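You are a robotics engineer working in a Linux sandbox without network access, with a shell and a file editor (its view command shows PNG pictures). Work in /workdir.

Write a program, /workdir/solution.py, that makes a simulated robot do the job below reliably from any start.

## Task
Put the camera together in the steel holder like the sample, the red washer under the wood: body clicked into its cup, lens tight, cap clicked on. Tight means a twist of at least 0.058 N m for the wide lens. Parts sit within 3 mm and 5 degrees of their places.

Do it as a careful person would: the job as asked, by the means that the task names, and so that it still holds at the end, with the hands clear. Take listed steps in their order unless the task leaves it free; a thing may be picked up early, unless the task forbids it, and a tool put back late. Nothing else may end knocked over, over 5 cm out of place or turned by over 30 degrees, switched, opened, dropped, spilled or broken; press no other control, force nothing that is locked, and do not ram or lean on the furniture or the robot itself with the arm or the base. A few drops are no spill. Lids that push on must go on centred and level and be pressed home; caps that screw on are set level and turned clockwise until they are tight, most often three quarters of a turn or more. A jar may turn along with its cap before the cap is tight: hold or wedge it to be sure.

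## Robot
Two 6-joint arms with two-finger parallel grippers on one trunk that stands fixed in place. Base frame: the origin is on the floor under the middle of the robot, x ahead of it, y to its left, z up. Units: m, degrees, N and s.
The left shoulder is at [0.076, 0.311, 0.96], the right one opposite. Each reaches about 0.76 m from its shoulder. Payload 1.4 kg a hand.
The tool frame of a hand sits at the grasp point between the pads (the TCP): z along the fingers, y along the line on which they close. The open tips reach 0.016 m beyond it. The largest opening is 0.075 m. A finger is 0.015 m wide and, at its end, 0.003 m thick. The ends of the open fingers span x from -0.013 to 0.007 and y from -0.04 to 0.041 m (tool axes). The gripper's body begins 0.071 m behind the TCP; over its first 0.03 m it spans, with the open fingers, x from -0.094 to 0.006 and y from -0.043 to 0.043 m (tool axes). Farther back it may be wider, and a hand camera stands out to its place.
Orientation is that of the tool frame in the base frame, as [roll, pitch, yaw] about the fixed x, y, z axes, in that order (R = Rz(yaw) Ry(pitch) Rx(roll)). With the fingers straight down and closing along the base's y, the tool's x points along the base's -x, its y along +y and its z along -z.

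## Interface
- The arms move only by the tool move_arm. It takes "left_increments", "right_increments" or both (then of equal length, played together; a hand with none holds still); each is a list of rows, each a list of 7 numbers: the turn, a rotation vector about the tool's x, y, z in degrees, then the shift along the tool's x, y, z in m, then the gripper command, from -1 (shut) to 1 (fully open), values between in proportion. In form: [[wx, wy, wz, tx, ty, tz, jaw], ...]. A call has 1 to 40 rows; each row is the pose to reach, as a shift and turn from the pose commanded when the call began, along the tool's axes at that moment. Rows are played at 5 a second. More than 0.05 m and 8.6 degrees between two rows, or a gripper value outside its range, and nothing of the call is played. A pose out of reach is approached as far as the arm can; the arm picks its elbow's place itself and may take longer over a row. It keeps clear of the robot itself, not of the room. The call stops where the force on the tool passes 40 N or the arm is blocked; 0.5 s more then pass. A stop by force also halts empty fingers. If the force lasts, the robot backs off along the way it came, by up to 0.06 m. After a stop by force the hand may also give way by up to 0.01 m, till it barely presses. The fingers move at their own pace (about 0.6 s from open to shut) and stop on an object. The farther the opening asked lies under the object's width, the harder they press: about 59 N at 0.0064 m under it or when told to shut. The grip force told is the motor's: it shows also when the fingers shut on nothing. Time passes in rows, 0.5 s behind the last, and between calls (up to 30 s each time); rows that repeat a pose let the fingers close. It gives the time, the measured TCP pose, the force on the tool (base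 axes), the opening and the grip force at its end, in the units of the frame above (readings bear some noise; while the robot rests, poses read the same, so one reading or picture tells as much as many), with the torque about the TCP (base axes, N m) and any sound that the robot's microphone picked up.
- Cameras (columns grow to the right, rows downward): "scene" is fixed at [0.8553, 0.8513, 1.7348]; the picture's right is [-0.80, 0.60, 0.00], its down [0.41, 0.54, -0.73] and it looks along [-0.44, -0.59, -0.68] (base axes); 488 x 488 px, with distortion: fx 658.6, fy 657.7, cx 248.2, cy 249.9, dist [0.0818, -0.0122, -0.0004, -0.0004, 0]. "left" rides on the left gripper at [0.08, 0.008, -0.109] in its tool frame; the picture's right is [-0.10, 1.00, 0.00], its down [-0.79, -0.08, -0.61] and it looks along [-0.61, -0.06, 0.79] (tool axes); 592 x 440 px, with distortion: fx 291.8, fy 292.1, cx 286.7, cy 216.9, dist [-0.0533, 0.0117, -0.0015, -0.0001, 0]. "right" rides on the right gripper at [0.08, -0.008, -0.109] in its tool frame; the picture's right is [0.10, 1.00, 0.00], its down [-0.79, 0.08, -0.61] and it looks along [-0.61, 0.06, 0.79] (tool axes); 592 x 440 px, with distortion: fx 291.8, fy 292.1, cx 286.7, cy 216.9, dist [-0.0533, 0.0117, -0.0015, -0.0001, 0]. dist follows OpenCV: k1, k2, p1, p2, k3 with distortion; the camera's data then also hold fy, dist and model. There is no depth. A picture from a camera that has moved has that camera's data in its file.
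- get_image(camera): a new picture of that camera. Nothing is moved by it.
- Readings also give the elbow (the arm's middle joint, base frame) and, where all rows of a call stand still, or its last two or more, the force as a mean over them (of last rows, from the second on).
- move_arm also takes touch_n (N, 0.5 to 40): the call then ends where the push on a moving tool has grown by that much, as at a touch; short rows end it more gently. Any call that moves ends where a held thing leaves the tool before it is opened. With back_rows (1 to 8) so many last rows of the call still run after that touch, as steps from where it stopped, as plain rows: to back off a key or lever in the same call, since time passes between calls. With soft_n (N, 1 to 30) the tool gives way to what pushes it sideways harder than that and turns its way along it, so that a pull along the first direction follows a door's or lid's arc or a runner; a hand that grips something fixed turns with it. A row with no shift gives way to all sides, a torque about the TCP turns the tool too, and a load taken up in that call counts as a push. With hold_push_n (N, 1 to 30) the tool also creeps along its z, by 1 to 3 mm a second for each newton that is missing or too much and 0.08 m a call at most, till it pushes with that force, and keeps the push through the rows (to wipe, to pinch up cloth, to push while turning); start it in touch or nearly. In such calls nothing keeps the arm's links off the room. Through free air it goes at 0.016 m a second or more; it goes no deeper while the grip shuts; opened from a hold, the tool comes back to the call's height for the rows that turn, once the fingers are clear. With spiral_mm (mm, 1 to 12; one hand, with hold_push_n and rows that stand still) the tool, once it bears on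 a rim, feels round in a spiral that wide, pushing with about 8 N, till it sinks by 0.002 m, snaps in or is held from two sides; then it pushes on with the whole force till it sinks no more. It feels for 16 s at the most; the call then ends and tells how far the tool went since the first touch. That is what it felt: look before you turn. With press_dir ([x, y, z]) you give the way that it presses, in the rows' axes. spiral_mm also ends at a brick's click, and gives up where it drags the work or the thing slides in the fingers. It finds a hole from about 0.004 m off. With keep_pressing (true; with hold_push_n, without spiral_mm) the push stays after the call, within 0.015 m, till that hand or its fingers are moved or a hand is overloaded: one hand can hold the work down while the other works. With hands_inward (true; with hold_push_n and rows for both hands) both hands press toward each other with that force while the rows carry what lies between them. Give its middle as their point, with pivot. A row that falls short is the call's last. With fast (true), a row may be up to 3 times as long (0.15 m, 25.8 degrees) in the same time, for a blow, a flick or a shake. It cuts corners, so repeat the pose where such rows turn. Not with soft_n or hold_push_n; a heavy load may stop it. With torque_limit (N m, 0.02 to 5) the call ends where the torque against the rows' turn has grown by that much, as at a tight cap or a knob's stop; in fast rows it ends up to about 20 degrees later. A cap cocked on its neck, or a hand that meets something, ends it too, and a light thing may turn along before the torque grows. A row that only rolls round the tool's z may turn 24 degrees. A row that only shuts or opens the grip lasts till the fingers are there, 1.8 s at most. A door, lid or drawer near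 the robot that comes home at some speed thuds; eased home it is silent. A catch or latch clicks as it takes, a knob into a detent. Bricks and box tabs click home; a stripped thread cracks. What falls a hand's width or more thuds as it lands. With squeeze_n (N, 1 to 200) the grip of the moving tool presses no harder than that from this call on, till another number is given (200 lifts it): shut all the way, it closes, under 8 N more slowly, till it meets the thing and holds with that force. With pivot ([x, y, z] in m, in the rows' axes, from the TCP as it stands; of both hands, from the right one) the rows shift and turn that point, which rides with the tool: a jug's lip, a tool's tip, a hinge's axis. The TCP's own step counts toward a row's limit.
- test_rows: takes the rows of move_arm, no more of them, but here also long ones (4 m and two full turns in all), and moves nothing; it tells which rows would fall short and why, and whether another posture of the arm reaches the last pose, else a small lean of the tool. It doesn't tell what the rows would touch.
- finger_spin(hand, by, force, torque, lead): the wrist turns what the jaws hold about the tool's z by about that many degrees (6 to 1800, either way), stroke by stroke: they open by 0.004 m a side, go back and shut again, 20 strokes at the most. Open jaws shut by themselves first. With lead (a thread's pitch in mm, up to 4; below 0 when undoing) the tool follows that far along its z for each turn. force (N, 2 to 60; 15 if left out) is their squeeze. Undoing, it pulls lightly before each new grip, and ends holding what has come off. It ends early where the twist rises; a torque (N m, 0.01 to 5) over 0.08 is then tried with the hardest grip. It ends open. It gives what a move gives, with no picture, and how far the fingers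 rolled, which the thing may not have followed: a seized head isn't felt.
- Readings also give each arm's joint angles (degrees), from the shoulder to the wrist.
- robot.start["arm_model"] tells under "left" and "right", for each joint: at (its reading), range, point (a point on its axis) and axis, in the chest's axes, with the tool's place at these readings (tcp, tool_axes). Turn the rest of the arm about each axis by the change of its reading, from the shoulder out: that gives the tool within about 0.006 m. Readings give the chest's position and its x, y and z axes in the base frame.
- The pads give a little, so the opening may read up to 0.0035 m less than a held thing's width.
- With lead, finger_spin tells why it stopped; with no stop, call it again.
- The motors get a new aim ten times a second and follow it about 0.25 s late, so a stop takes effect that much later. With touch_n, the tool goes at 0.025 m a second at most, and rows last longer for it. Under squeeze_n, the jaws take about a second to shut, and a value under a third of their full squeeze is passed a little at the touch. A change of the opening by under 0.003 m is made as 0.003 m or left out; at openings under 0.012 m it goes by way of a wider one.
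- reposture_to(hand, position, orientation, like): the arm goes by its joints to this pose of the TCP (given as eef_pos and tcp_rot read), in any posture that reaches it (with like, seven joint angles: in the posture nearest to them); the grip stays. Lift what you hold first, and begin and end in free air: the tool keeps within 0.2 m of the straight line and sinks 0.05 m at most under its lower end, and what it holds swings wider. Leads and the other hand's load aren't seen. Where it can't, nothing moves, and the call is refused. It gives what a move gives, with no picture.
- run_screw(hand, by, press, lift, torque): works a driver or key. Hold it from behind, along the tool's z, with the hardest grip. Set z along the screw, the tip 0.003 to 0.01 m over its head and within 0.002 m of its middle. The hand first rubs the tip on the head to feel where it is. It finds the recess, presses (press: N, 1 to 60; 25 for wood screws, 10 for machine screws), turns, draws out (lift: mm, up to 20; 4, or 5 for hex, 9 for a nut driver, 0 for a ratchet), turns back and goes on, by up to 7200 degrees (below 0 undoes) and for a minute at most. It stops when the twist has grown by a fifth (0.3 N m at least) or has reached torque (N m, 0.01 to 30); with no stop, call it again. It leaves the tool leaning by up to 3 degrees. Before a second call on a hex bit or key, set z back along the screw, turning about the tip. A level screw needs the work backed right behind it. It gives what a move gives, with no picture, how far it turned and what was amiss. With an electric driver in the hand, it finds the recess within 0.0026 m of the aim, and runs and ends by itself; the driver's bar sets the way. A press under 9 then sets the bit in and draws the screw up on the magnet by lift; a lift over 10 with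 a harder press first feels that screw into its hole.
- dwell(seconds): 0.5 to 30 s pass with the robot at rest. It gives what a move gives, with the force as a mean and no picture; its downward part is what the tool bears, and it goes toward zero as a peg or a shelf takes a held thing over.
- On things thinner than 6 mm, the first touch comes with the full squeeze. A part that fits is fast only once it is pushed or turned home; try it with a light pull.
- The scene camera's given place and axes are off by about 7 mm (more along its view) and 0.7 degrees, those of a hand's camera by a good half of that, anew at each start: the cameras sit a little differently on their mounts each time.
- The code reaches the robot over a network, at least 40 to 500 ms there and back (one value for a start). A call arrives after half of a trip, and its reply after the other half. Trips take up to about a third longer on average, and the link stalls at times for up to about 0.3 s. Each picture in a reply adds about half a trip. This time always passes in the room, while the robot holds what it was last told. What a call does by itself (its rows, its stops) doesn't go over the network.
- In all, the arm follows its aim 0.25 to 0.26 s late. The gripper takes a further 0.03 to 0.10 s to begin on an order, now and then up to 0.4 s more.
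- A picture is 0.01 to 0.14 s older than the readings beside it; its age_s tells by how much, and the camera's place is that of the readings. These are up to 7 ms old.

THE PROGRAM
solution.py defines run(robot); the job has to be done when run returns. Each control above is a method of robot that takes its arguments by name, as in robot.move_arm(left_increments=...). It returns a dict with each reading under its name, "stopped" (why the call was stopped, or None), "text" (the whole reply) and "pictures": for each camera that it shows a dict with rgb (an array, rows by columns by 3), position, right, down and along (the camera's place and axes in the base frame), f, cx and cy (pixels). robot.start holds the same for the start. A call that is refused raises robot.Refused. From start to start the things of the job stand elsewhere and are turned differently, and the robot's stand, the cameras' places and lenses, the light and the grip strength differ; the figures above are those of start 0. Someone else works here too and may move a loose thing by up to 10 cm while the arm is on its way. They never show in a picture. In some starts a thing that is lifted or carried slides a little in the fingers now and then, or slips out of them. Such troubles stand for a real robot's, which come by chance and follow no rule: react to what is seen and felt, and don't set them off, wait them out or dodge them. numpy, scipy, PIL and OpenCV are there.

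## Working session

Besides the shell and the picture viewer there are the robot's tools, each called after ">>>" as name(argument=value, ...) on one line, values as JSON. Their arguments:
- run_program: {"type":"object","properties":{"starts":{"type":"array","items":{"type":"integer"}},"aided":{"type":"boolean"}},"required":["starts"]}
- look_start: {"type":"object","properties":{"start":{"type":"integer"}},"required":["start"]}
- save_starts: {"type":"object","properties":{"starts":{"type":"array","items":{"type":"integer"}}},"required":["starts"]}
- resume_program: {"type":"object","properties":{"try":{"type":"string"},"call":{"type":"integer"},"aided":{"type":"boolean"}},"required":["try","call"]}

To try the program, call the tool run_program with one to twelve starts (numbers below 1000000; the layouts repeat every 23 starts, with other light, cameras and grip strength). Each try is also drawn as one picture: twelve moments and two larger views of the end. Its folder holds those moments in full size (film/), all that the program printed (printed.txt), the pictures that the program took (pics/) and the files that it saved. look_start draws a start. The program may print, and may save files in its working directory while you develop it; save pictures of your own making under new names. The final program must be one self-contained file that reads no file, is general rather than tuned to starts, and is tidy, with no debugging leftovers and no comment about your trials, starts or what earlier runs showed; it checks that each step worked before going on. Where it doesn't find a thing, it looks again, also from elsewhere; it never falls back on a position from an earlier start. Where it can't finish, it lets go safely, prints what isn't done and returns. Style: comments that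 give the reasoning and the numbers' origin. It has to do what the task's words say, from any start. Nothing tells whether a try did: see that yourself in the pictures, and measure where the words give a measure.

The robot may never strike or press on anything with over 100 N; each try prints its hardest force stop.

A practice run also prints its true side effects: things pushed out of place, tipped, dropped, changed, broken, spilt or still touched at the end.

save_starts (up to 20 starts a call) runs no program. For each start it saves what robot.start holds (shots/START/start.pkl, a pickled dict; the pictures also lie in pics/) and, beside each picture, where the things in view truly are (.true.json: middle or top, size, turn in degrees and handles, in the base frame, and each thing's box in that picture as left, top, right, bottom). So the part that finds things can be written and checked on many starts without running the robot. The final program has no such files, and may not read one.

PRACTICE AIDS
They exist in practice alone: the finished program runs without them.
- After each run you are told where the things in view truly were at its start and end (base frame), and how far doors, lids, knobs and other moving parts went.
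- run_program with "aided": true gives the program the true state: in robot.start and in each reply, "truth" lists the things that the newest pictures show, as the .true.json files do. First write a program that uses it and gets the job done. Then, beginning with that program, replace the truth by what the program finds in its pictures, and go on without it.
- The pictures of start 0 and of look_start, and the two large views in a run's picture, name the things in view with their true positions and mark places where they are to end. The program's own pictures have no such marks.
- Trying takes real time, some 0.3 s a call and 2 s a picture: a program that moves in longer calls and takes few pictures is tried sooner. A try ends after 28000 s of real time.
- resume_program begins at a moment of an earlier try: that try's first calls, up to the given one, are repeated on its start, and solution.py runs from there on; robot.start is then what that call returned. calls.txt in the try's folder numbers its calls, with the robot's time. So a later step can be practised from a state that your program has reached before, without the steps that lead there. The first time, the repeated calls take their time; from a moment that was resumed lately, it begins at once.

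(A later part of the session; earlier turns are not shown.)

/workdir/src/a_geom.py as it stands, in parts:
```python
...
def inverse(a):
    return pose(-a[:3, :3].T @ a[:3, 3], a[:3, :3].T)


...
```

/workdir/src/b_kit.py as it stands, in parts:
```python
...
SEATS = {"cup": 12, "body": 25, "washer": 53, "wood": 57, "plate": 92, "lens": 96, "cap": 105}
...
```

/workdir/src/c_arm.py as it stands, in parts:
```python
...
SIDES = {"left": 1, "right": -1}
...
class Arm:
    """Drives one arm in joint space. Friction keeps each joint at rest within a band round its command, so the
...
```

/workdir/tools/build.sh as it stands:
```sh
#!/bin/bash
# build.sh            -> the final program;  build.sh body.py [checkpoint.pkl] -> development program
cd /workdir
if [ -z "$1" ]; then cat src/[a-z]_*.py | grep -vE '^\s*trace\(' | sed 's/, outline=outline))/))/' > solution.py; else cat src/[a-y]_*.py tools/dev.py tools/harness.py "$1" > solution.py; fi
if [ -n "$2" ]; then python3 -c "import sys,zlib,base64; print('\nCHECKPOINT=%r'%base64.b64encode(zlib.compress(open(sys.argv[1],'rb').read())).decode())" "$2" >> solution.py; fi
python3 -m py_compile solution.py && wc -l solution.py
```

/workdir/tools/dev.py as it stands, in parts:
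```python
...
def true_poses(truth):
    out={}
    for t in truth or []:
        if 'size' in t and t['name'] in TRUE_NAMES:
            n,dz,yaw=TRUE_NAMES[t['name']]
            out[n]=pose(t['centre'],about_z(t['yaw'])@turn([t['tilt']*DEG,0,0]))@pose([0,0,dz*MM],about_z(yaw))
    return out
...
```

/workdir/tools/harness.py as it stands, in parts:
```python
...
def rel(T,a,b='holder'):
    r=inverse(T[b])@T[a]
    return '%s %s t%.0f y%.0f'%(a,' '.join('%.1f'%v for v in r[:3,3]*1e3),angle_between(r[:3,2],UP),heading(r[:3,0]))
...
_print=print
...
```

View /tmp/sheet.png

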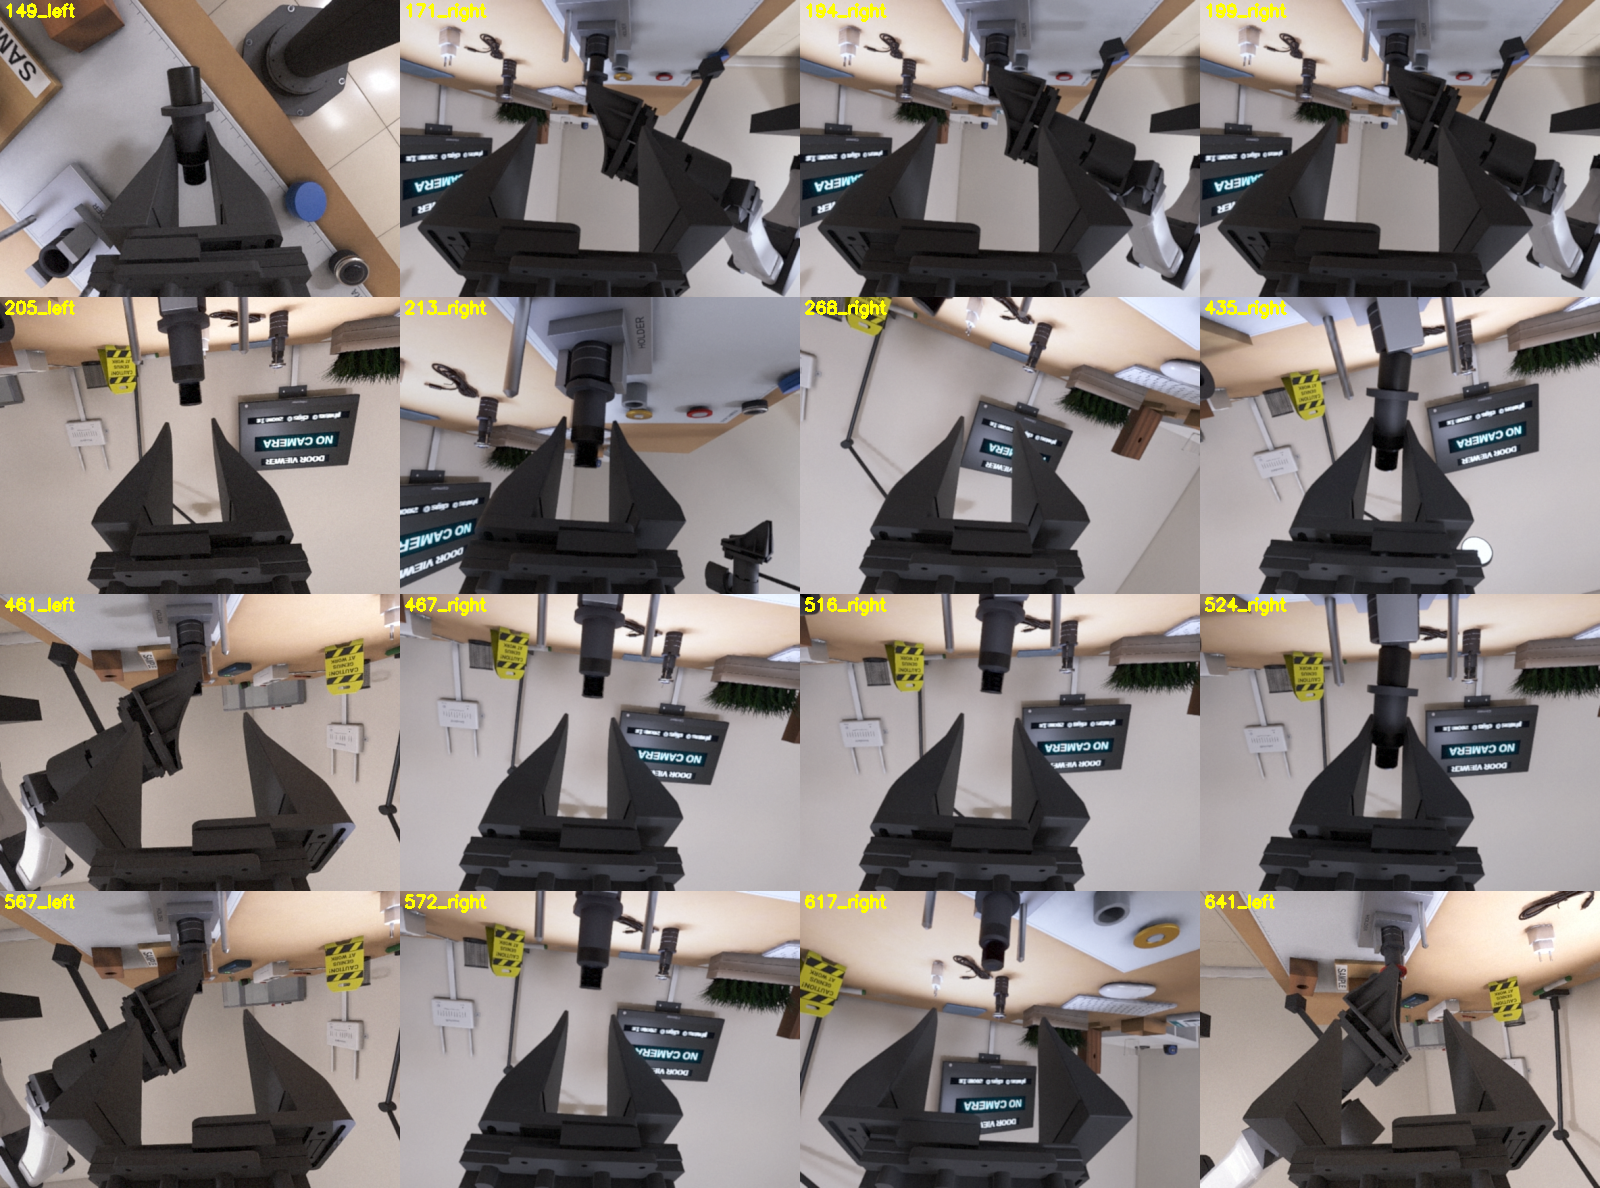

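```bash
cd /workdir && sed -n '160,236p' runs/060_start219/calls.txt | awk '{printf "%s:%s%s ", $1, substr($4,1,1), ($2-p>0?sprintf("%.1f",$2-p):""); p=$2}'; echo
cat > tools/probe.py <<'EOF'

def body(job,r):
    for cam in ('scene','left','right'): r.get_image(camera=cam)
    s=r.start
    _print('text',s['text'][:0],s.get('stopped'),[l for l in s['text'].split('\n') if 'heard' in l or 'stopped' in l])
    for n in SEATS:
        if n in r.T and 'holder' in r.T: _print(rel(r.T,n))
    for side,a in job.world.arms.items():
        _print(side,(inverse(r.T['holder'])@a.read)[:3,3]*1e3,a.width,a.joints,s[side+'_wrist_force'])
EOF
tools/build.sh tools/probe.py; grep -n "def draw_back" -A14 src/g_hand.py; grep -n "def move" -A22 src/g_hand.py
```

```text
160:m405.2 161:m6.3 162:g0.2 163:g0.7 164:m6.5 165:m5.1 166:m1.3 167:m3.9 168:g0.2 169:m7.4 170:m5.7 171:m5.5 172:m5.5 173:g0.2 174:m4.3 175:g0.2 176:m2.8 177:m2.5 178:m3.1 179:m1.7 180:m6.5 181:m6.5 182:m6.5 183:m1.1 184:m6.9 185:g0.2 186:m3.0 187:m2.5 188:m2.6 189:m1.9 190:m6.5 191:m6.5 192:m6.5 193:m1.3 194:m7.0 195:g0.2 196:m3.1 197:m2.5 198:m2.9 199:m1.7 200:m6.5 201:m6.5 202:m6.5 203:m1.1 204:m6.9 205:m4.1 206:m4.5 207:m2.3 208:g0.2 209:m3.8 210:g0.2 211:m2.9 212:m2.5 213:m2.3 214:m2.5 215:m2.7 216:m2.9 217:m2.2 218:m3.5 219:m1.7 220:m3.5 221:m2.0 222:g0.1 223:r2.2 224:m5.7 225:g0.2 226:m1.6 227:m1.1 228:m3.5 229:m5.3 230:m5.3 231:r1.0 232:m4.9 233:m4.9 234:g0.2 235:m5.9 236:m5.0 
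2321 solution.py
138:    def draw_back(self):
139-        self.line(self.backed(self.pose()), self.SLOW, free=False)
140-
141-    def look(self):
142-        """A picture, with the camera's pose corrected by the things whose places are well known."""
143-        world = self.world
144-        picture = world.picture(self.side)
145-        if not self.held and self.arm.width > 0.036:
146-            world.fit(picture, [self.side], 0.45)
147-        take_bearings(world, picture)
148-        world.hide_grippers(picture)
149-        return picture
21:    def move(self, way, pace, free=True, **options):
22-        """Follows postures. When the base joint reverses, its motor has to cross the play first."""
23-        way = np.array(way, float).reshape(-1, 6)
24-        swing = way[-1, 0] - self.arm.joints[0]
25-        if abs(swing) > 0.04:
26-            way[:, 0] += self.world.state[self.side][13] * (np.sign(swing) * self.arm.PLAY - self.arm.lag)
27-        self.parked = False
28-        stopped = self.arm.follow(way, pace, **options)
29-        if stopped:
30-            raise Lost(stopped)
31-        if free:
32-            self.arm.learn_band()
33-
34-    def line(self, goal, pace, **options):
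35-        start = self.pose()
36-        twist = twist_between(start, goal)
37-        tools = np.array([twisted(start, share * twist) for share in np.linspace(0, 1, 9)[1:]])
38-        self.move(self.world.postures(self.side, tools), pace, **options)
39-
40-    def shift(self, by, pace, **options):
41-        self.line(shifted(self.pose(), by), pace, **options)
42-
43-    def travel(self, goal):
```

>>> resume_program(try="060_start219", call=168, aided=true)

```text
start 219: the program crashed; ended at 430 s after 0 calls; force stops 0; side effects: none; picture: runs/061_start219/film.png
truly, at the start (base frame, m): grooved cup middle [0.517, -0.003, 0.776], turned -31.0 degrees; red washer middle [0.49, 0.165, 0.767], turned -90.0 degrees; door piece middle [0.454, -0.219, 0.775], turned 77.0 degrees; brass plate middle [0.585, 0.17, 0.767], turned -90.0 degrees; camera body middle [0.431, -0.048, 0.772], turned 146.0 degrees; wide lens middle [0.422, 0.144, 0.766], turned -111.0 degrees; lens cap middle [0.415, 0.064, 0.762], turned 177.0 degrees; white kit board middle [0.545, -0.04, 0.766], turned -90.0 degrees; camera sample middle [0.593, -0.23, 0.788], turned -90.0 degrees; camera holder middle [0.605, -0.04, 0.795], turned -90.0 degrees
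truly, at the end (base frame, m): grooved cup middle [0.605, -0.04, 0.788], turned -21.0 degrees; red washer middle [0.49, 0.165, 0.767], turned -90.0 degrees; door piece middle [0.454, -0.219, 0.775], turned 77.0 degrees; brass plate middle [0.585, 0.17, 0.767], turned -90.0 degrees; camera body middle [0.605, -0.04, 0.827], turned 136.0 degrees; camera holder middle [0.605, -0.04, 0.795], turned -90.0 degrees; white kit board middle [0.545, -0.04, 0.766], turned -90.0 degrees; camera sample middle [0.593, -0.23, 0.788], turned -90.0 degrees; usb cable middle [0.837, 0.033, 0.755]; camera antenna middle [0.838, 0.1, 0.817], turned to 1.3 degrees (shut 0.0, open 90.0); fisheye lens middle [0.851, 0.108, 0.835], turned -90.0 degrees; focus ring middle [0.851, 0.108, 0.824], turned to 60.0 degrees (shut 0.0, open 120.0); usb charger middle [0.88, -0.027, 0.782], turned -163.0 degrees; big usb plug middle [0.853, 0.067, 0.754], turned -19.0 degrees; door camera middle [0.851, 0.108, 0.792], turned -152.0 degrees; rear cover middle [0.851, 0.108, 0.768], turned -152.0 degrees
truly, parts that move: left mouse button turns from 0 (shut) to 2 (open) degrees: -0 at the start, -0 to -0 on the way, -0 at the end; right mouse button turns from 0 (shut) to 2 (open) degrees: -0 at the start, -0 to -0 on the way, -0 at the end; down arrow key slides from 0 (shut) to 2 (open) mm: -0 at the start, -0 to -0 on the way, -0 at the end; right control key slides from 0 (shut) to 2 (open) mm: -0 at the start, -0 to -0 on the way, -0 at the end; left arrow key slides from 0 (shut) to 2 (open) mm: -0 at the start, -0 to -0 on the way, -0 at the end; right alt key slides from 0 (shut) to 2 (open) mm: -0 at the start, -0 to -0 on the way, -0 at the end; space key slides from 0 (shut) to 2 (open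) mm: -0 at the start, -0 to -0 on the way, -0 at the end; right arrow key slides from 0 (shut) to 2 (open) mm: -0 at the start, -0 to -0 on the way, -0 at the end
Traceback (most recent call last):
  File "solution.py", line 2305, in run
    spy=Spy(robot); SPY.append(spy); job=restore(spy) if 'CHECKPOINT' in globals() else Job(spy); spy.job=job
                                                                                        ~~~^^^^^
  File "solution.py", line 1693, in __init__
    self.world = World(robot, {"left": left, "right": right})
                 ~~~~~^^^^^^^^^^^^^^^^^^^^^^^^^^^^^^^^^^^^^^^
  File "solution.py", line 747, in __init__
    mount = inverse(arm.read) @ Picture(robot.start["pictures"][side]).read
                                        ~~~~~~~~~~~~~~~~~~~~~~~^^^^^^
KeyError: 'right'
```

```bash
cd /workdir && cat > tools/probe.py <<'EOF'

def run(robot):
    T={}; s=robot.start
    for cam in ('scene','left','right'): T.update(true_poses(robot.get_image(camera=cam).get('truth')))
    _print(s.get('stopped'),[l for l in s['text'].split('\n') if 'heard' in l or 'stopped' in l])
    for n in SEATS:
        if n in T and 'holder' in T: _print(rel(T,n))
    for side in SIDES:
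        a=Arm(robot,side)
        _print(side,(inverse(T['holder'])@a.read)[:3,3]*1e3,a.width,a.joints,s[side+'_wrist_force'])
EOF
tools/build.sh tools/probe.py; sed -n 255,296p src/f_plan.py
```

```text
2322 solution.py
    """A reachable, free pose from which the camera sees target beside the fingers, about slope degrees from
    straight above and aside degrees round from the arm's own direction. With crowded, the other arm stays
    where it is meanwhile. None if there is no such pose."""
    mount = world.state[side + " camera"]
    ray = mount[:3, :3] @ unit([0, -0.33, 1])
    towards, lean, stretch = (a.ravel() for a in np.meshgrid(np.arange(-70, 71, 10), np.arange(-10, 61, 5), [1, 1.15, 1.3, 1.5]))
    axes = leaning(heading(target - world.arms[side].base) + towards, lean)
    tools = pose(target - axes @ mount[:3, 3] - (axes @ ray) * (stretch * distance)[:, None], axes)
    postures = world.postures(side, tools)
    room, gap = leeway(postures), hand_gaps(obstacles(world), tools, OPEN, 30 * MM)
    if crowded:
        gap = np.min([gap, hand_gaps(arm_boxes(world, world.arms[side].other.side), tools, OPEN, 50 * MM) - 20 * MM,
                      arm_gaps(world, side, postures) + 12 * MM], 0)
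    cost = (((lean + 19 - slope) / 15) ** 2 + ((towards - aside) / 25) ** 2 + 6 * (stretch - 1)
            + (8 / np.maximum(room, 1)) ** 2 + (15 * MM / np.maximum(gap, 1 * MM)) ** 2)
    cost[(room < 3) | (gap < 12 * MM) | ((tools @ mount)[:, 0, 3] < 0.2)] = np.inf
    return tools[cost.argmin()] if np.isfinite(cost.min()) else None


def plan_strokes(world, name):
    """The holder is too far away for a hand to point straight down on it, so a part is turned by swinging the
    leaning hand round it. Gives the side and the tool's poses in the holder for the widest clockwise swing."""
    # Where the pads' ends are (mm): on the body's barrel, or on the lens.
    height = 82 if name == "body" else SEATS["lens"] + 9
    holder, scene = world.pose("holder"), obstacles(world, [name, "lens", "plate"])
    best = SimpleNamespace(worth=-np.inf)
    for side, lean in itertools.product(SIDES, range(20, 75, 5)):
        axes = leaning(np.arange(120, -121, -5), lean)
        tools = pose(height * MM * UP - axes @ PAD_END, axes)
        fine = leeway(world.postures(side, holder @ tools)) > 5
        if fine.any():
            fine[fine] = hand_gaps(scene, holder @ tools[fine], 0.04) > 4 * MM
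            run = max(np.split(np.arange(len(fine)), np.flatnonzero(~fine)), key=len)[1:]
            # Beyond 90 degrees a wider swing only brings the wrist nearer to its limits.
            run = run[max(len(run) - 19, 0) // 2:][:19]
            worth = len(run) - 0.1 * lean
            if len(run) > 3 and worth > best.worth:
                best = SimpleNamespace(worth=worth, side=side, tools=tools[run])
    if np.isinf(best.worth):
        raise Stuck(f"neither hand can work on the {name} where the holder stands")
    return best
```

>>> resume_program(try="060_start219", call=217, aided=true)

```text
start 219: the program ran to its end; ended at 606 s after 3 calls; force stops 1, the hardest at 40 N; side effects: none; picture: runs/062_start219/film.png
truly, at the start (base frame, m): grooved cup middle [0.517, -0.003, 0.776], turned -31.0 degrees; red washer middle [0.49, 0.165, 0.767], turned -90.0 degrees; door piece middle [0.454, -0.219, 0.775], turned 77.0 degrees; brass plate middle [0.585, 0.17, 0.767], turned -90.0 degrees; camera body middle [0.431, -0.048, 0.772], turned 146.0 degrees; wide lens middle [0.422, 0.144, 0.766], turned -111.0 degrees; lens cap middle [0.415, 0.064, 0.762], turned 177.0 degrees; white kit board middle [0.545, -0.04, 0.766], turned -90.0 degrees; camera sample middle [0.593, -0.23, 0.788], turned -90.0 degrees; camera holder middle [0.605, -0.04, 0.795], turned -90.0 degrees
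truly, at the end (base frame, m): grooved cup middle [0.606, -0.044, 0.792], turned -74.0 degrees; red washer middle [0.49, 0.165, 0.767], turned -90.0 degrees; door piece middle [0.454, -0.219, 0.775], turned 77.0 degrees; brass plate middle [0.585, 0.17, 0.767], turned -90.0 degrees; camera body middle [0.606, -0.053, 0.827], turned -124.0 degrees; wide lens middle [0.422, 0.144, 0.766], turned -111.0 degrees; camera holder middle [0.605, -0.04, 0.795], turned -90.0 degrees; white kit board middle [0.545, -0.04, 0.766], turned -90.0 degrees; camera sample middle [0.593, -0.23, 0.788], turned -90.0 degrees; usb cable middle [0.837, 0.033, 0.755]; usb charger middle [0.88, -0.027, 0.782], turned -163.0 degrees; fisheye lens middle [0.851, 0.108, 0.835], turned -90.0 degrees; rear cover middle [0.851, 0.108, 0.768], turned -152.0 degrees; computer mouse middle [0.712, 0.35, 0.762], turned 120.0 degrees; left mouse button middle [0.687, 0.369, 0.763], turned to -0.0 degrees (shut 0.0, open 2.0); right arrow key middle [0.814, 0.326, 0.759], slid to -0.0 (shut 0.0, open 0.002)
truly, parts that move: camera antenna turns from 0 (shut) to 90 (open) degrees: 1.3 at the start, 1.3 to 1.3 on the way, 1.3 at the end; focus ring turns from 0 (shut) to 120 (open) degrees: 60 at the start, 60 to 60 on the way, 60 at the end; delete key slides from 0 (shut) to 2 (open) mm: -0 at the start, -0 to -0 on the way, -0 at the end; left mouse button turns from 0 (shut) to 2 (open) degrees: -0 at the start, -0 to -0 on the way, -0 at the end; right arrow key slides from 0 (shut) to 2 (open) mm: -0 at the start, -0 to -0 on the way, -0 at the end; right mouse button turns from 0 (shut) to 2 (open) degrees: -0 at the start, -0 to -0 on the way, -0 at the end; down arrow key slides from 0 (shut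) to 2 (open) mm: -0 at the start, -0 to -0 on the way, -0 at the end
stopped in row 8 (right hand): the force on the tool passed its limit at 40 N (the readings are from after the stop); the commanded pose is now the measured one ['stopped in row 8 (right hand): the force on the tool passed its limit at 40 N (the readings are from after the stop); the commanded pose is now the measured one']
cup 5.5 -2.7 16.6 t15 y-74
body 10.0 -19.1 31.1 t16 y-124
washer -115.0 205.0 7.0 t0 y-90
wood -151.0 -179.0 -0.5 t0 y167
plate -20.0 210.0 7.0 t0 y-90
lens -183.0 184.0 -0.3 t0 y-111
left [-337.6  485.3  227. ] 0.0298 [35.   5.3 97.9 76.6 -0.  -0.1] [-0.4, -1.1, -0.2]
right [-20.9  -4.7  70.4] 0.0 [25.6 52.4 68.9 20.7  2.1  2.7] [-1.2, -0.2, 0.9]
```

>>> resume_program(try="060_start221", call=299, aided=true)

```text
start 221: the program ran to its end; ended at 853 s after 3 calls; force stops 0; side effects: dc door is still touched; picture: runs/063_start221/film.png
truly, at the start (base frame, m): grooved cup middle [0.421, 0.101, 0.776], turned 9.0 degrees; red washer middle [0.49, 0.265, 0.767], turned -90.0 degrees; door piece middle [0.447, -0.165, 0.775], turned -138.0 degrees; brass plate middle [0.585, 0.27, 0.767], turned -90.0 degrees; camera body middle [0.589, 0.348, 0.772], turned 155.0 degrees; wide lens middle [0.527, 0.179, 0.766], turned 150.0 degrees; lens cap middle [0.412, 0.199, 0.761], turned -69.0 degrees; white kit board middle [0.545, 0.06, 0.766], turned -90.0 degrees; camera sample middle [0.593, -0.13, 0.788], turned -90.0 degrees; camera holder middle [0.605, 0.06, 0.795], turned -90.0 degrees
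truly, at the end (base frame, m): grooved cup middle [0.605, 0.06, 0.788], turned -29.0 degrees; red washer middle [0.605, 0.061, 0.813], turned -164.0 degrees; door piece middle [0.383, -0.106, 0.78], turned 154.0 degrees; brass plate middle [0.585, 0.27, 0.767], turned -90.0 degrees; camera body middle [0.605, 0.06, 0.823], turned 90.0 degrees; wide lens middle [0.527, 0.179, 0.766], turned 150.0 degrees; lens cap middle [0.411, 0.199, 0.761], turned -70.0 degrees; camera sample middle [0.593, -0.13, 0.788], turned -90.0 degrees; white kit board middle [0.545, 0.06, 0.766], turned -90.0 degrees; camera holder middle [0.605, 0.06, 0.795], turned -90.0 degrees
truly, parts that move: left mouse button turns from 0 (shut) to 2 (open) degrees: -0 at the start, -0 to -0 on the way, -0 at the end; right mouse button turns from 0 (shut) to 2 (open) degrees: -0 at the start, -0 to -0 on the way, -0 at the end; camera antenna turns from 0 (shut) to 90 (open) degrees: 1.3 at the start, 1.3 to 1.3 on the way, 1.3 at the end; down arrow key slides from 0 (shut) to 2 (open) mm: -0 at the start, -0 to -0 on the way, -0 at the end; left arrow key slides from 0 (shut) to 2 (open) mm: -0 at the start, -0 to -0 on the way, -0 at the end; right control key slides from 0 (shut) to 2 (open) mm: -0 at the start, -0 to -0 on the way, -0 at the end; right arrow key slides from 0 (shut) to 2 (open) mm: -0 at the start, -0 to -0 on the way, -0 at the end; up arrow key slides from 0 (shut) to 2 (open) mm: -0 at the start, -0 to -0 on the way, -0 at the end
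None []
cup 0.0 0.0 12.0 t0 y-29
body 0.0 0.0 25.6 t0 y90
washer 0.0 1.0 53.0 t0 y-164
wood -229.5 -181.4 25.6 t102 y64
plate -20.0 210.0 7.0 t0 y-90
lens -78.0 119.0 -0.3 t0 y150
cap -192.2 139.7 -2.7 t19 y-70
left [-339.9  385.   227.3] 0.0714 [35.2  4.9 98.3 76.8  0.  -0.2] [-0.9, -1.1, -1.0]
right [-225.6 -154.6   31.7] 0.0343 [ 53.8  41.4 111.1  31.8 -37.8  99.2] [-0.5, 1.4, 0.3]
```

```bash
cd /workdir && sed -n 1,253p src/f_plan.py
```

```text
# ---------------------------------------------------------------- where the hand can be

def hand_balls():
    """The hand as balls in tool axes (mm): x, y, z, radius, and the share of the opening by which y grows."""
    balls = []
    for z, thickness, far in [(15.3, 3, -4.5), (10, 3.3, -10), (2.5, 5, -16.5), (-8, 7, -25), (-19, 10, -35),
                              (-30, 14.5, -45), (-42, 19.5, -59), (-53, 26, -78), (-61, 26, -95)]:
        for x in np.linspace(5.8, far, int((6 - far) / 14) + 2):
            balls += [(x, side * y, z, 0, side / 2) for side in (-1, 1) for y in (0, thickness)]
    fingers = len(balls)
    # The gripper's body with its corners, its motor, the wrist, and the camera on its stalk.
    balls += [(x, y, -86, 16, 0) for x in (-79, -56, -33, -10) for y in (-30, -10, 10, 30)]
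    balls += [(x, y, -71, 0, 0) for x in (-94, 6) for y in (-45, -15, 15, 45)]
    balls += [(-44, 0, -125, 32, 0), (-44, 0, -166, 42, 0), (20, 0, -127, 12, 0), (50, 0, -118, 12, 0)]
    balls += [(80, y, -109, 20.5, 0) for y in (-8, 8)]
    balls = np.array(balls, float)
    return balls[:, :3] * MM, balls[:, 3] * MM, balls[:, 4], fingers


HAND_POINTS, HAND_RADII, HAND_SPREAD, FINGER_BALLS = hand_balls()
# Desk things that aren't modelled stand beyond the board's far edge and ends: the hand keeps 45 mm over the table there.
BEYOND_BOARD = [Solid("table", -8, 37, hx=150, hy=600, at=(290, 0)), Solid("table", -8, 80, hx=100, hy=600, at=(350, 0)),
                Solid("table", -8, 37, hx=300, hy=100, at=(150, 490)), Solid("table", -8, 37, hx=300, hy=100, at=(150, -490))]


def hand_points(tools, openings):
    local = HAND_POINTS + np.multiply.outer(np.broadcast_to(openings, len(tools)), np.outer(HAND_SPREAD, [0, 1, 0]))
    return local @ tools[:, :3, :3].transpose(0, 2, 1) + tools[:, None, :3, 3]


def gaps(scene, points, radii, most=20 * MM):
    """Gap from each ball (points[pose, ball]) to the nearest solid, up to most."""
    flat, radii = points.reshape(-1, 3), np.broadcast_to(radii, points.shape[:2]).ravel()
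    out = np.full(len(flat), most)
    for _, solid, frame in scene:
        corners = carry(frame, solid.corners)
        near = np.flatnonzero(flat[:, 2] - radii < corners[:, 2].max() + most)
        reach = (radii[near] + most)[:, None]
        near = near[((flat[near] > corners.min(0) - reach) & (flat[near] < corners.max(0) + reach)).all(1)]
        out[near] = np.minimum(out[near], solid.distance(carry(inverse(frame), flat[near])) - radii[near])
    return out.reshape(points.shape[:2])


def obstacles(world, without=()):
    board = world.pose("board")
    table = Solid("table", -50, -8, hx=900, hy=900)
    return world.scene(without) + [("table", solid, board @ solid.frame) for solid in BEYOND_BOARD + [table]]


def arm_boxes(world, side):
    """Rough boxes round a hand with its wrist, its camera and its forearm, for the other hand to keep clear of."""
    boxes = [Solid("dark", -230, 16, hx=52, hy=60, at=(-44, 0)), Solid("dark", -135, -85, hx=50, hy=28, at=(50, 0))]
    arm = world.arms[side]
    forearm = pose(chain(arm.base, arm.joints)[1][2], about_z(arm.joints[0]) @ about_y(arm.joints[1:3].sum()))
    return ([(side, solid, world.pose(side) @ solid.frame) for solid in boxes]
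            + [(side, Solid("dark", -40, 285, hx=65, hy=40), forearm @ pose([-FOREARM[2] / 2, 0, 0]))])


def arm_gaps(world, side, postures):
    """The least gap between an arm in some postures and the other arm. The robot itself keeps them apart as if
    there were balls of about these radii round the elbow, the wrist's two joints and the TCP. Each time that it
    has had to step in all the same, they are taken for 5 mm larger."""
    def middles(base, joints):
        tool, points, _ = chain(base, joints)
        return np.concatenate([points[..., 2:5, :], tool[..., None, :3, 3]], -2)

    arm, radii = world.arms[side], (np.array([115, 80, 80, 50]) + 5 * world.told("meet the other arm")) * MM
    apart = middles(arm.base, postures)[:, :, None] - middles(arm.other.base, arm.other.joints)
    return (np.linalg.norm(apart, axis=-1) - radii[:, None] - radii).min((1, 2))


def hand_gaps(scene, tools, openings, most=20 * MM):
    """The least gap round the hand at each pose. Fingertips may come close to what a part lies on."""
    points = hand_points(tools, openings)
    floor = [entry for entry in scene if entry[1].paint in ("white", "table")]
    bonus = np.where(np.arange(len(HAND_RADII)) < FINGER_BALLS, 5 * MM, 0)
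    return np.minimum(gaps([entry for entry in scene if entry[1].paint not in ("white", "table")], points, HAND_RADII, most),
                      gaps(floor, points, HAND_RADII - bonus, most)).min(1)


def way_back(tools):
    """The direction in which open fingers leave a part: up and a little back, within the pads' planes."""
    closing = tools[..., :3, 1]
    return unit(UP - closing * closing[..., 2:] - 0.4 * tools[..., :3, 2])


# ---------------------------------------------------------------- grips
# The middle of the pad's end (tool axes). Whatever the lean, the finger's lowest corner is about 7 mm under it.
PAD_END = np.array([0.5, 0, 10]) * MM
PAD_MIDDLE = np.array([-2, 0, 7]) * MM
ROUND = pose(np.zeros(3), spins(2, np.arange(0, 360, 7.5)))
HALF_TURN = pose(np.zeros(3), spins(2, [0, 180]))
SYMMETRY = {name: HALF_TURN if name in ("body", "wood") else ROUND for name in SEATS}


def list_grips(name):
    """The ways to hold a part: the tool's pose on it, the width between the pads and a cost for a poorer hold."""
    grips = []

    def add(point, axes, width, cost, pad=PAD_END):
        grips.append((pose(np.array(point) * MM - axes @ pad, axes), width * MM, cost))

    if name == "body":
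        # Round the barrel, or round the plug to get it away from a neighbour; the thread is too thin to hold it by.
        # Either way the pads keep 2.5 mm from the flange.
        pad = np.array([(x, 0, z) for z in range(-14, 17, 2) for x in np.linspace(7, z * 0.85 - 18.5, 16)]) * MM
        for height, width, cost in [(46, 22, 0), (54, 22, 0.1), (12, 19.8, 1), (8, 19.8, 1.3)]:
            for towards, lean in itertools.product(range(-180, 0, 10), [*range(55, 145, 5), *range(-140, -50, 10)]):
                points = (pad - PAD_MIDDLE + [0, width / 2 * MM, 0]) @ leaning(towards, lean).T + height * MM * UP
                if SHAPES[name][1].distance(points).min() > 2.5 * MM:
                    add((0, 0, height), leaning(towards, lean), width, cost, PAD_MIDDLE)
    elif name == "wood":
        # Across its width anywhere along it, or across its thickness well beside the hole.
        for angle in range(0, 360, 10):
            for along in (-40, -20, 0, 20, 40):
                add((0, along, 20), leaning(-90, angle), 50, (along / 50) ** 2, PAD_MIDDLE)
            for along, flip in itertools.product((-38, 38), (-90, 90)):
                add((0, along, 17.5), spins(2, angle) @ spins(0, flip), 35, 0.5, PAD_MIDDLE)
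    else:
        # Rings are best taken with the fingertips 3 mm past them, which a ring lying flat doesn't allow.
        heights = {"cup": [(27, 0), (32, 0.3), (12, 1.5)], "washer": [(4, 0), (7.3, 1)], "plate": [(4.5, 0), (7.3, 1)],
                   "lens": [(9, 0)], "cap": [(9, 0)]}[name]
        for (height, cost), lean in itertools.product(heights, range(-180, 180, 5) if name == "cup" else range(-30, 65, 5)):
            add((0, 0, height), leaning(0, lean), 2 * SHAPES[name][0].r / MM, cost)
    tools, widths, costs = map(np.array, zip(*grips))
    own = [(name, solid, solid.frame) for solid in SHAPES[name]]
    free = gaps(own, hand_points(tools, widths)[:, FINGER_BALLS:], HAND_RADII[FINGER_BALLS:]).min(1) > 12 * MM
    return SimpleNamespace(tools=tools[free], widths=widths[free], costs=costs[free])


GRIPS = {name: list_grips(name) for name in SEATS}
# How much wider than the part the fingers stand when they come and when they leave.
COMING, LEAVING = 14 * MM, 7 * MM
# The narrow places on a part's way down, as the height of its origin and the play it has there (mm): the uprights'
# tops, the pocket's rim, the cup's mouth, the thread's end, the barrel's shoulder, the pins' tips, the lens's top.
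GATES = {"cup": [(53, 0.85), (24.3, 0.6)], "body": [(53, 6), (47.5, 1), (29.7, 0.85)], "washer": [(104, 3.5), (87.5, 0.7)],
         "wood": [(104, 4), (87.5, 1.2), (74, 1.4)], "plate": [(104, 0.8)], "lens": [(104, 0.7)], "cap": [(113, 0.8)]}
TOPS = {name: gates[0][0] for name, gates in GATES.items()}
# How far above its seat a part is let go (mm). Fingers can't follow the plate down to the wood.
RELEASES = {"cup": 5, "body": 0, "washer": 9, "wood": 1, "plate": 6, "lens": 3, "cap": 4}


def some(grips, chosen):
    return SimpleNamespace(tools=grips.tools[chosen], widths=grips.widths[chosen], costs=grips.costs[chosen])


def grip_costs(world, side, name, where, grips, rise, spare, scene=None):
    """For some grips, the cost of having the hand on a part that lies at where, with the tool's pose for each.
    The arm must also reach the pose raised by rise and the pose drawn back. Without a scene only reach counts."""
    tools = where @ SYMMETRY[name][:, None] @ grips.tools
    widths = np.broadcast_to(grips.widths, tools.shape[:2])
    # The fingers point no higher than level, the hand is over the table top, and the camera is ahead of
    # the robot's own bench, which ends at x = 0.17.
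    lowest = (tools[..., 2, :3] @ HAND_POINTS[FINGER_BALLS:].T - HAND_RADII[FINGER_BALLS:]).min(-1) + tools[..., 2, 3]
    fine = (tools[..., 2, 2] < 0.15) & (lowest > TABLE_HEIGHT) & (tools[..., 0, :3] @ HAND_POINTS[-1] + tools[..., 0, 3] > 0.22)
    back = way_back(tools)
    room = leeway(world.postures(side, np.stack([shifted(tools[fine], by) for by in (0, 0.04 * back[fine], rise * UP)]))).min(0)
    cost = np.full(fine.shape, np.inf)
    cost[fine] = np.where(room > 2, (8 / np.maximum(room, 2)) ** 2, np.inf)
    fine = np.isfinite(cost)
    if scene is not None and fine.any():
        tried = [(tools[fine], widths[fine])] + [(shifted(tools[fine], far * back[fine]), widths[fine] + spare)
                                                 for far in (0, 0.012, 0.025, 0.04)]
        gap = np.min([hand_gaps(scene, *each) for each in tried], 0)
        cost[fine] += np.where(gap > 1 * MM, (4 * MM / np.maximum(gap, 1 * MM)) ** 2, np.inf)
        # The camera should have the part in view as the hand comes in.
        eyes = (tools[fine] @ world.state[side + " camera"])[:, :3, 3] + 0.015 * back[fine]
        cost[fine] += 3 * (gaps(scene, np.linspace(eyes, tools[fine][:, :3, 3], 11, axis=1)[:, 1:8], 0).min(1) < 0)
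    # What has gone wrong from one direction is tried from another, at least 20 degrees away.
    cost += 2 * np.any([(np.linalg.norm(tools[..., :3, 3] - mishap[:3, 3], axis=-1) < 0.07)
                        & ((tools[..., :3, :3] * mishap[:3, :3]).sum((-1, -2)) > 1 + 2 * np.cos(20 * DEG))
                        for mishap in world.mishaps], axis=0)
    best, columns = cost.argmin(0), np.arange(len(grips.widths))
    return cost[best, columns], tools[best, columns]


def free_places(world, name, scene):
    """Poses on the board where a part could be put down, at least 15 mm from all else and from the board's edge."""
    board, hull = world.pose("board"), HULLS[name]
    rests = resting_poses(name)
    spots = [(x, y, 0) for x in np.arange(-0.09, 0.1, 0.03) for y in np.arange(-0.26, 0.27, 0.04)]
    places = np.array([shifted(where, spot) for where, _ in rests for spot in spots])
    costs = np.repeat([cost for _, cost in rests], len(spots))
    points = hull @ places[:, :3, :3].transpose(0, 2, 1) + places[:, None, :3, 3]
    others = [entry for entry in scene if entry[1].paint not in ("white", "table")]
    gap = gaps(others, carry(board, points), 0, 40 * MM).min(1)
    free = (np.abs(points[..., :2]) < [0.115, 0.29]).all((1, 2)) & (gap > 15 * MM)
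    return board @ places[free], costs[free] + (15 * MM / gap[free]) ** 2


def plan_move(world, name, held_by=None, width=0, reluctance=0):
    """How to take a part, unless a hand holds it already, and where to bring it: into the holder if one grip
    serves at both ends, else to a place on the board from where a second grip, of either hand, does.
    reluctance is added to the cost of going straight to the holder. None if there is no way."""
    scene, here = obstacles(world, [name]), world.pose(name)
    goal = shifted(world.pose("holder") @ seat(name), RELEASES[name] * MM * UP)
    rise = (TOPS[name] + 8 - SEATS[name] - RELEASES[name]) * MM
    if held_by:
        grips = SimpleNamespace(tools=inverse(world.state[name])[None], widths=np.array([width]), costs=np.zeros(1))
        takes = {held_by: (np.zeros(1), world.pose(held_by)[None])}
    else:
        grips = GRIPS[name]
        takes = {side: grip_costs(world, side, name, here, grips, 0.025, COMING, scene) for side in SIDES}

    def move(side, chosen, costs, tools, final):
        costs = costs + takes[side][0][chosen] + grips.costs[chosen]
        k = chosen[costs.argmin()]
        return SimpleNamespace(cost=costs.min(), side=side, grip=grips.tools[k], width=grips.widths[k], final=final,
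                               take=takes[side][1][k], put=tools[costs.argmin()])

    def fitting(side, among):
        # Reach and room count double in the holder, where the fine work is done. The straighter the elbow,
        # the more the hand's height scatters: by 1 mm at 60 degrees of bend, by 2 to 3 mm at 35.
        costs, tools = grip_costs(world, side, name, goal, among, rise, LEAVING, scene)
        return 2 * costs + (35 / (world.postures(side, tools)[:, 2] - STRAIGHT_ELBOW + 3)) ** 2, tools

    def cheapest(costs):
        return np.argsort(costs)[:min(40, np.isfinite(costs).sum())]

    best = min((move(side, np.arange(len(grips.costs)), *fitting(side, grips), True) for side in takes), key=lambda m: m.cost)
    best.cost += reluctance
    # Putting down and taking up again is a risk of its own.
    detour = 15 if held_by else 6
    if best.cost < detour + 2.5:
        return best
    first, second = {side: cheapest(takes[side][0] + grips.costs) for side in takes}, {}
    for side in SIDES:
        costs = fitting(side, GRIPS[name])[0] + GRIPS[name].costs
        second[side] = some(GRIPS[name], cheapest(costs)), costs[cheapest(costs)]

    def by_way_of(place, cost, among):
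        onward = [(grip_costs(world, side, name, place, later, 0.025, COMING, among)[0] + costs).min()
                  for side, (later, costs) in second.items() if len(costs)]
        # A part in the hand has to be put down somewhere, even if no way on is known from there.
        cost += detour + min(onward + [100 if held_by else np.inf]) + 3 * np.linalg.norm(place[:2, 3] - here[:2, 3])
        moves = []
        for side, chosen in first.items():
            if len(chosen) and np.isfinite(cost):
                costs, tools = grip_costs(world, side, name, place, some(grips, chosen), 0.025, LEAVING, among)
                moves.append(move(side, chosen, cost + costs, tools, False))
        return min(moves, key=lambda m: m.cost, default=SimpleNamespace(cost=np.inf))

    places, costs = free_places(world, name, scene)
    bounds = np.array([by_way_of(place, cost, None).cost for place, cost in zip(places, costs)])
    for tried, i in enumerate(np.argsort(bounds)[:300]):
        if bounds[i] >= best.cost or (tried > 40 and not best.final):
            break
        best = min(best, by_way_of(places[i], costs[i], scene), key=lambda m: m.cost)
    return best if np.isfinite(best.cost) else None
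```

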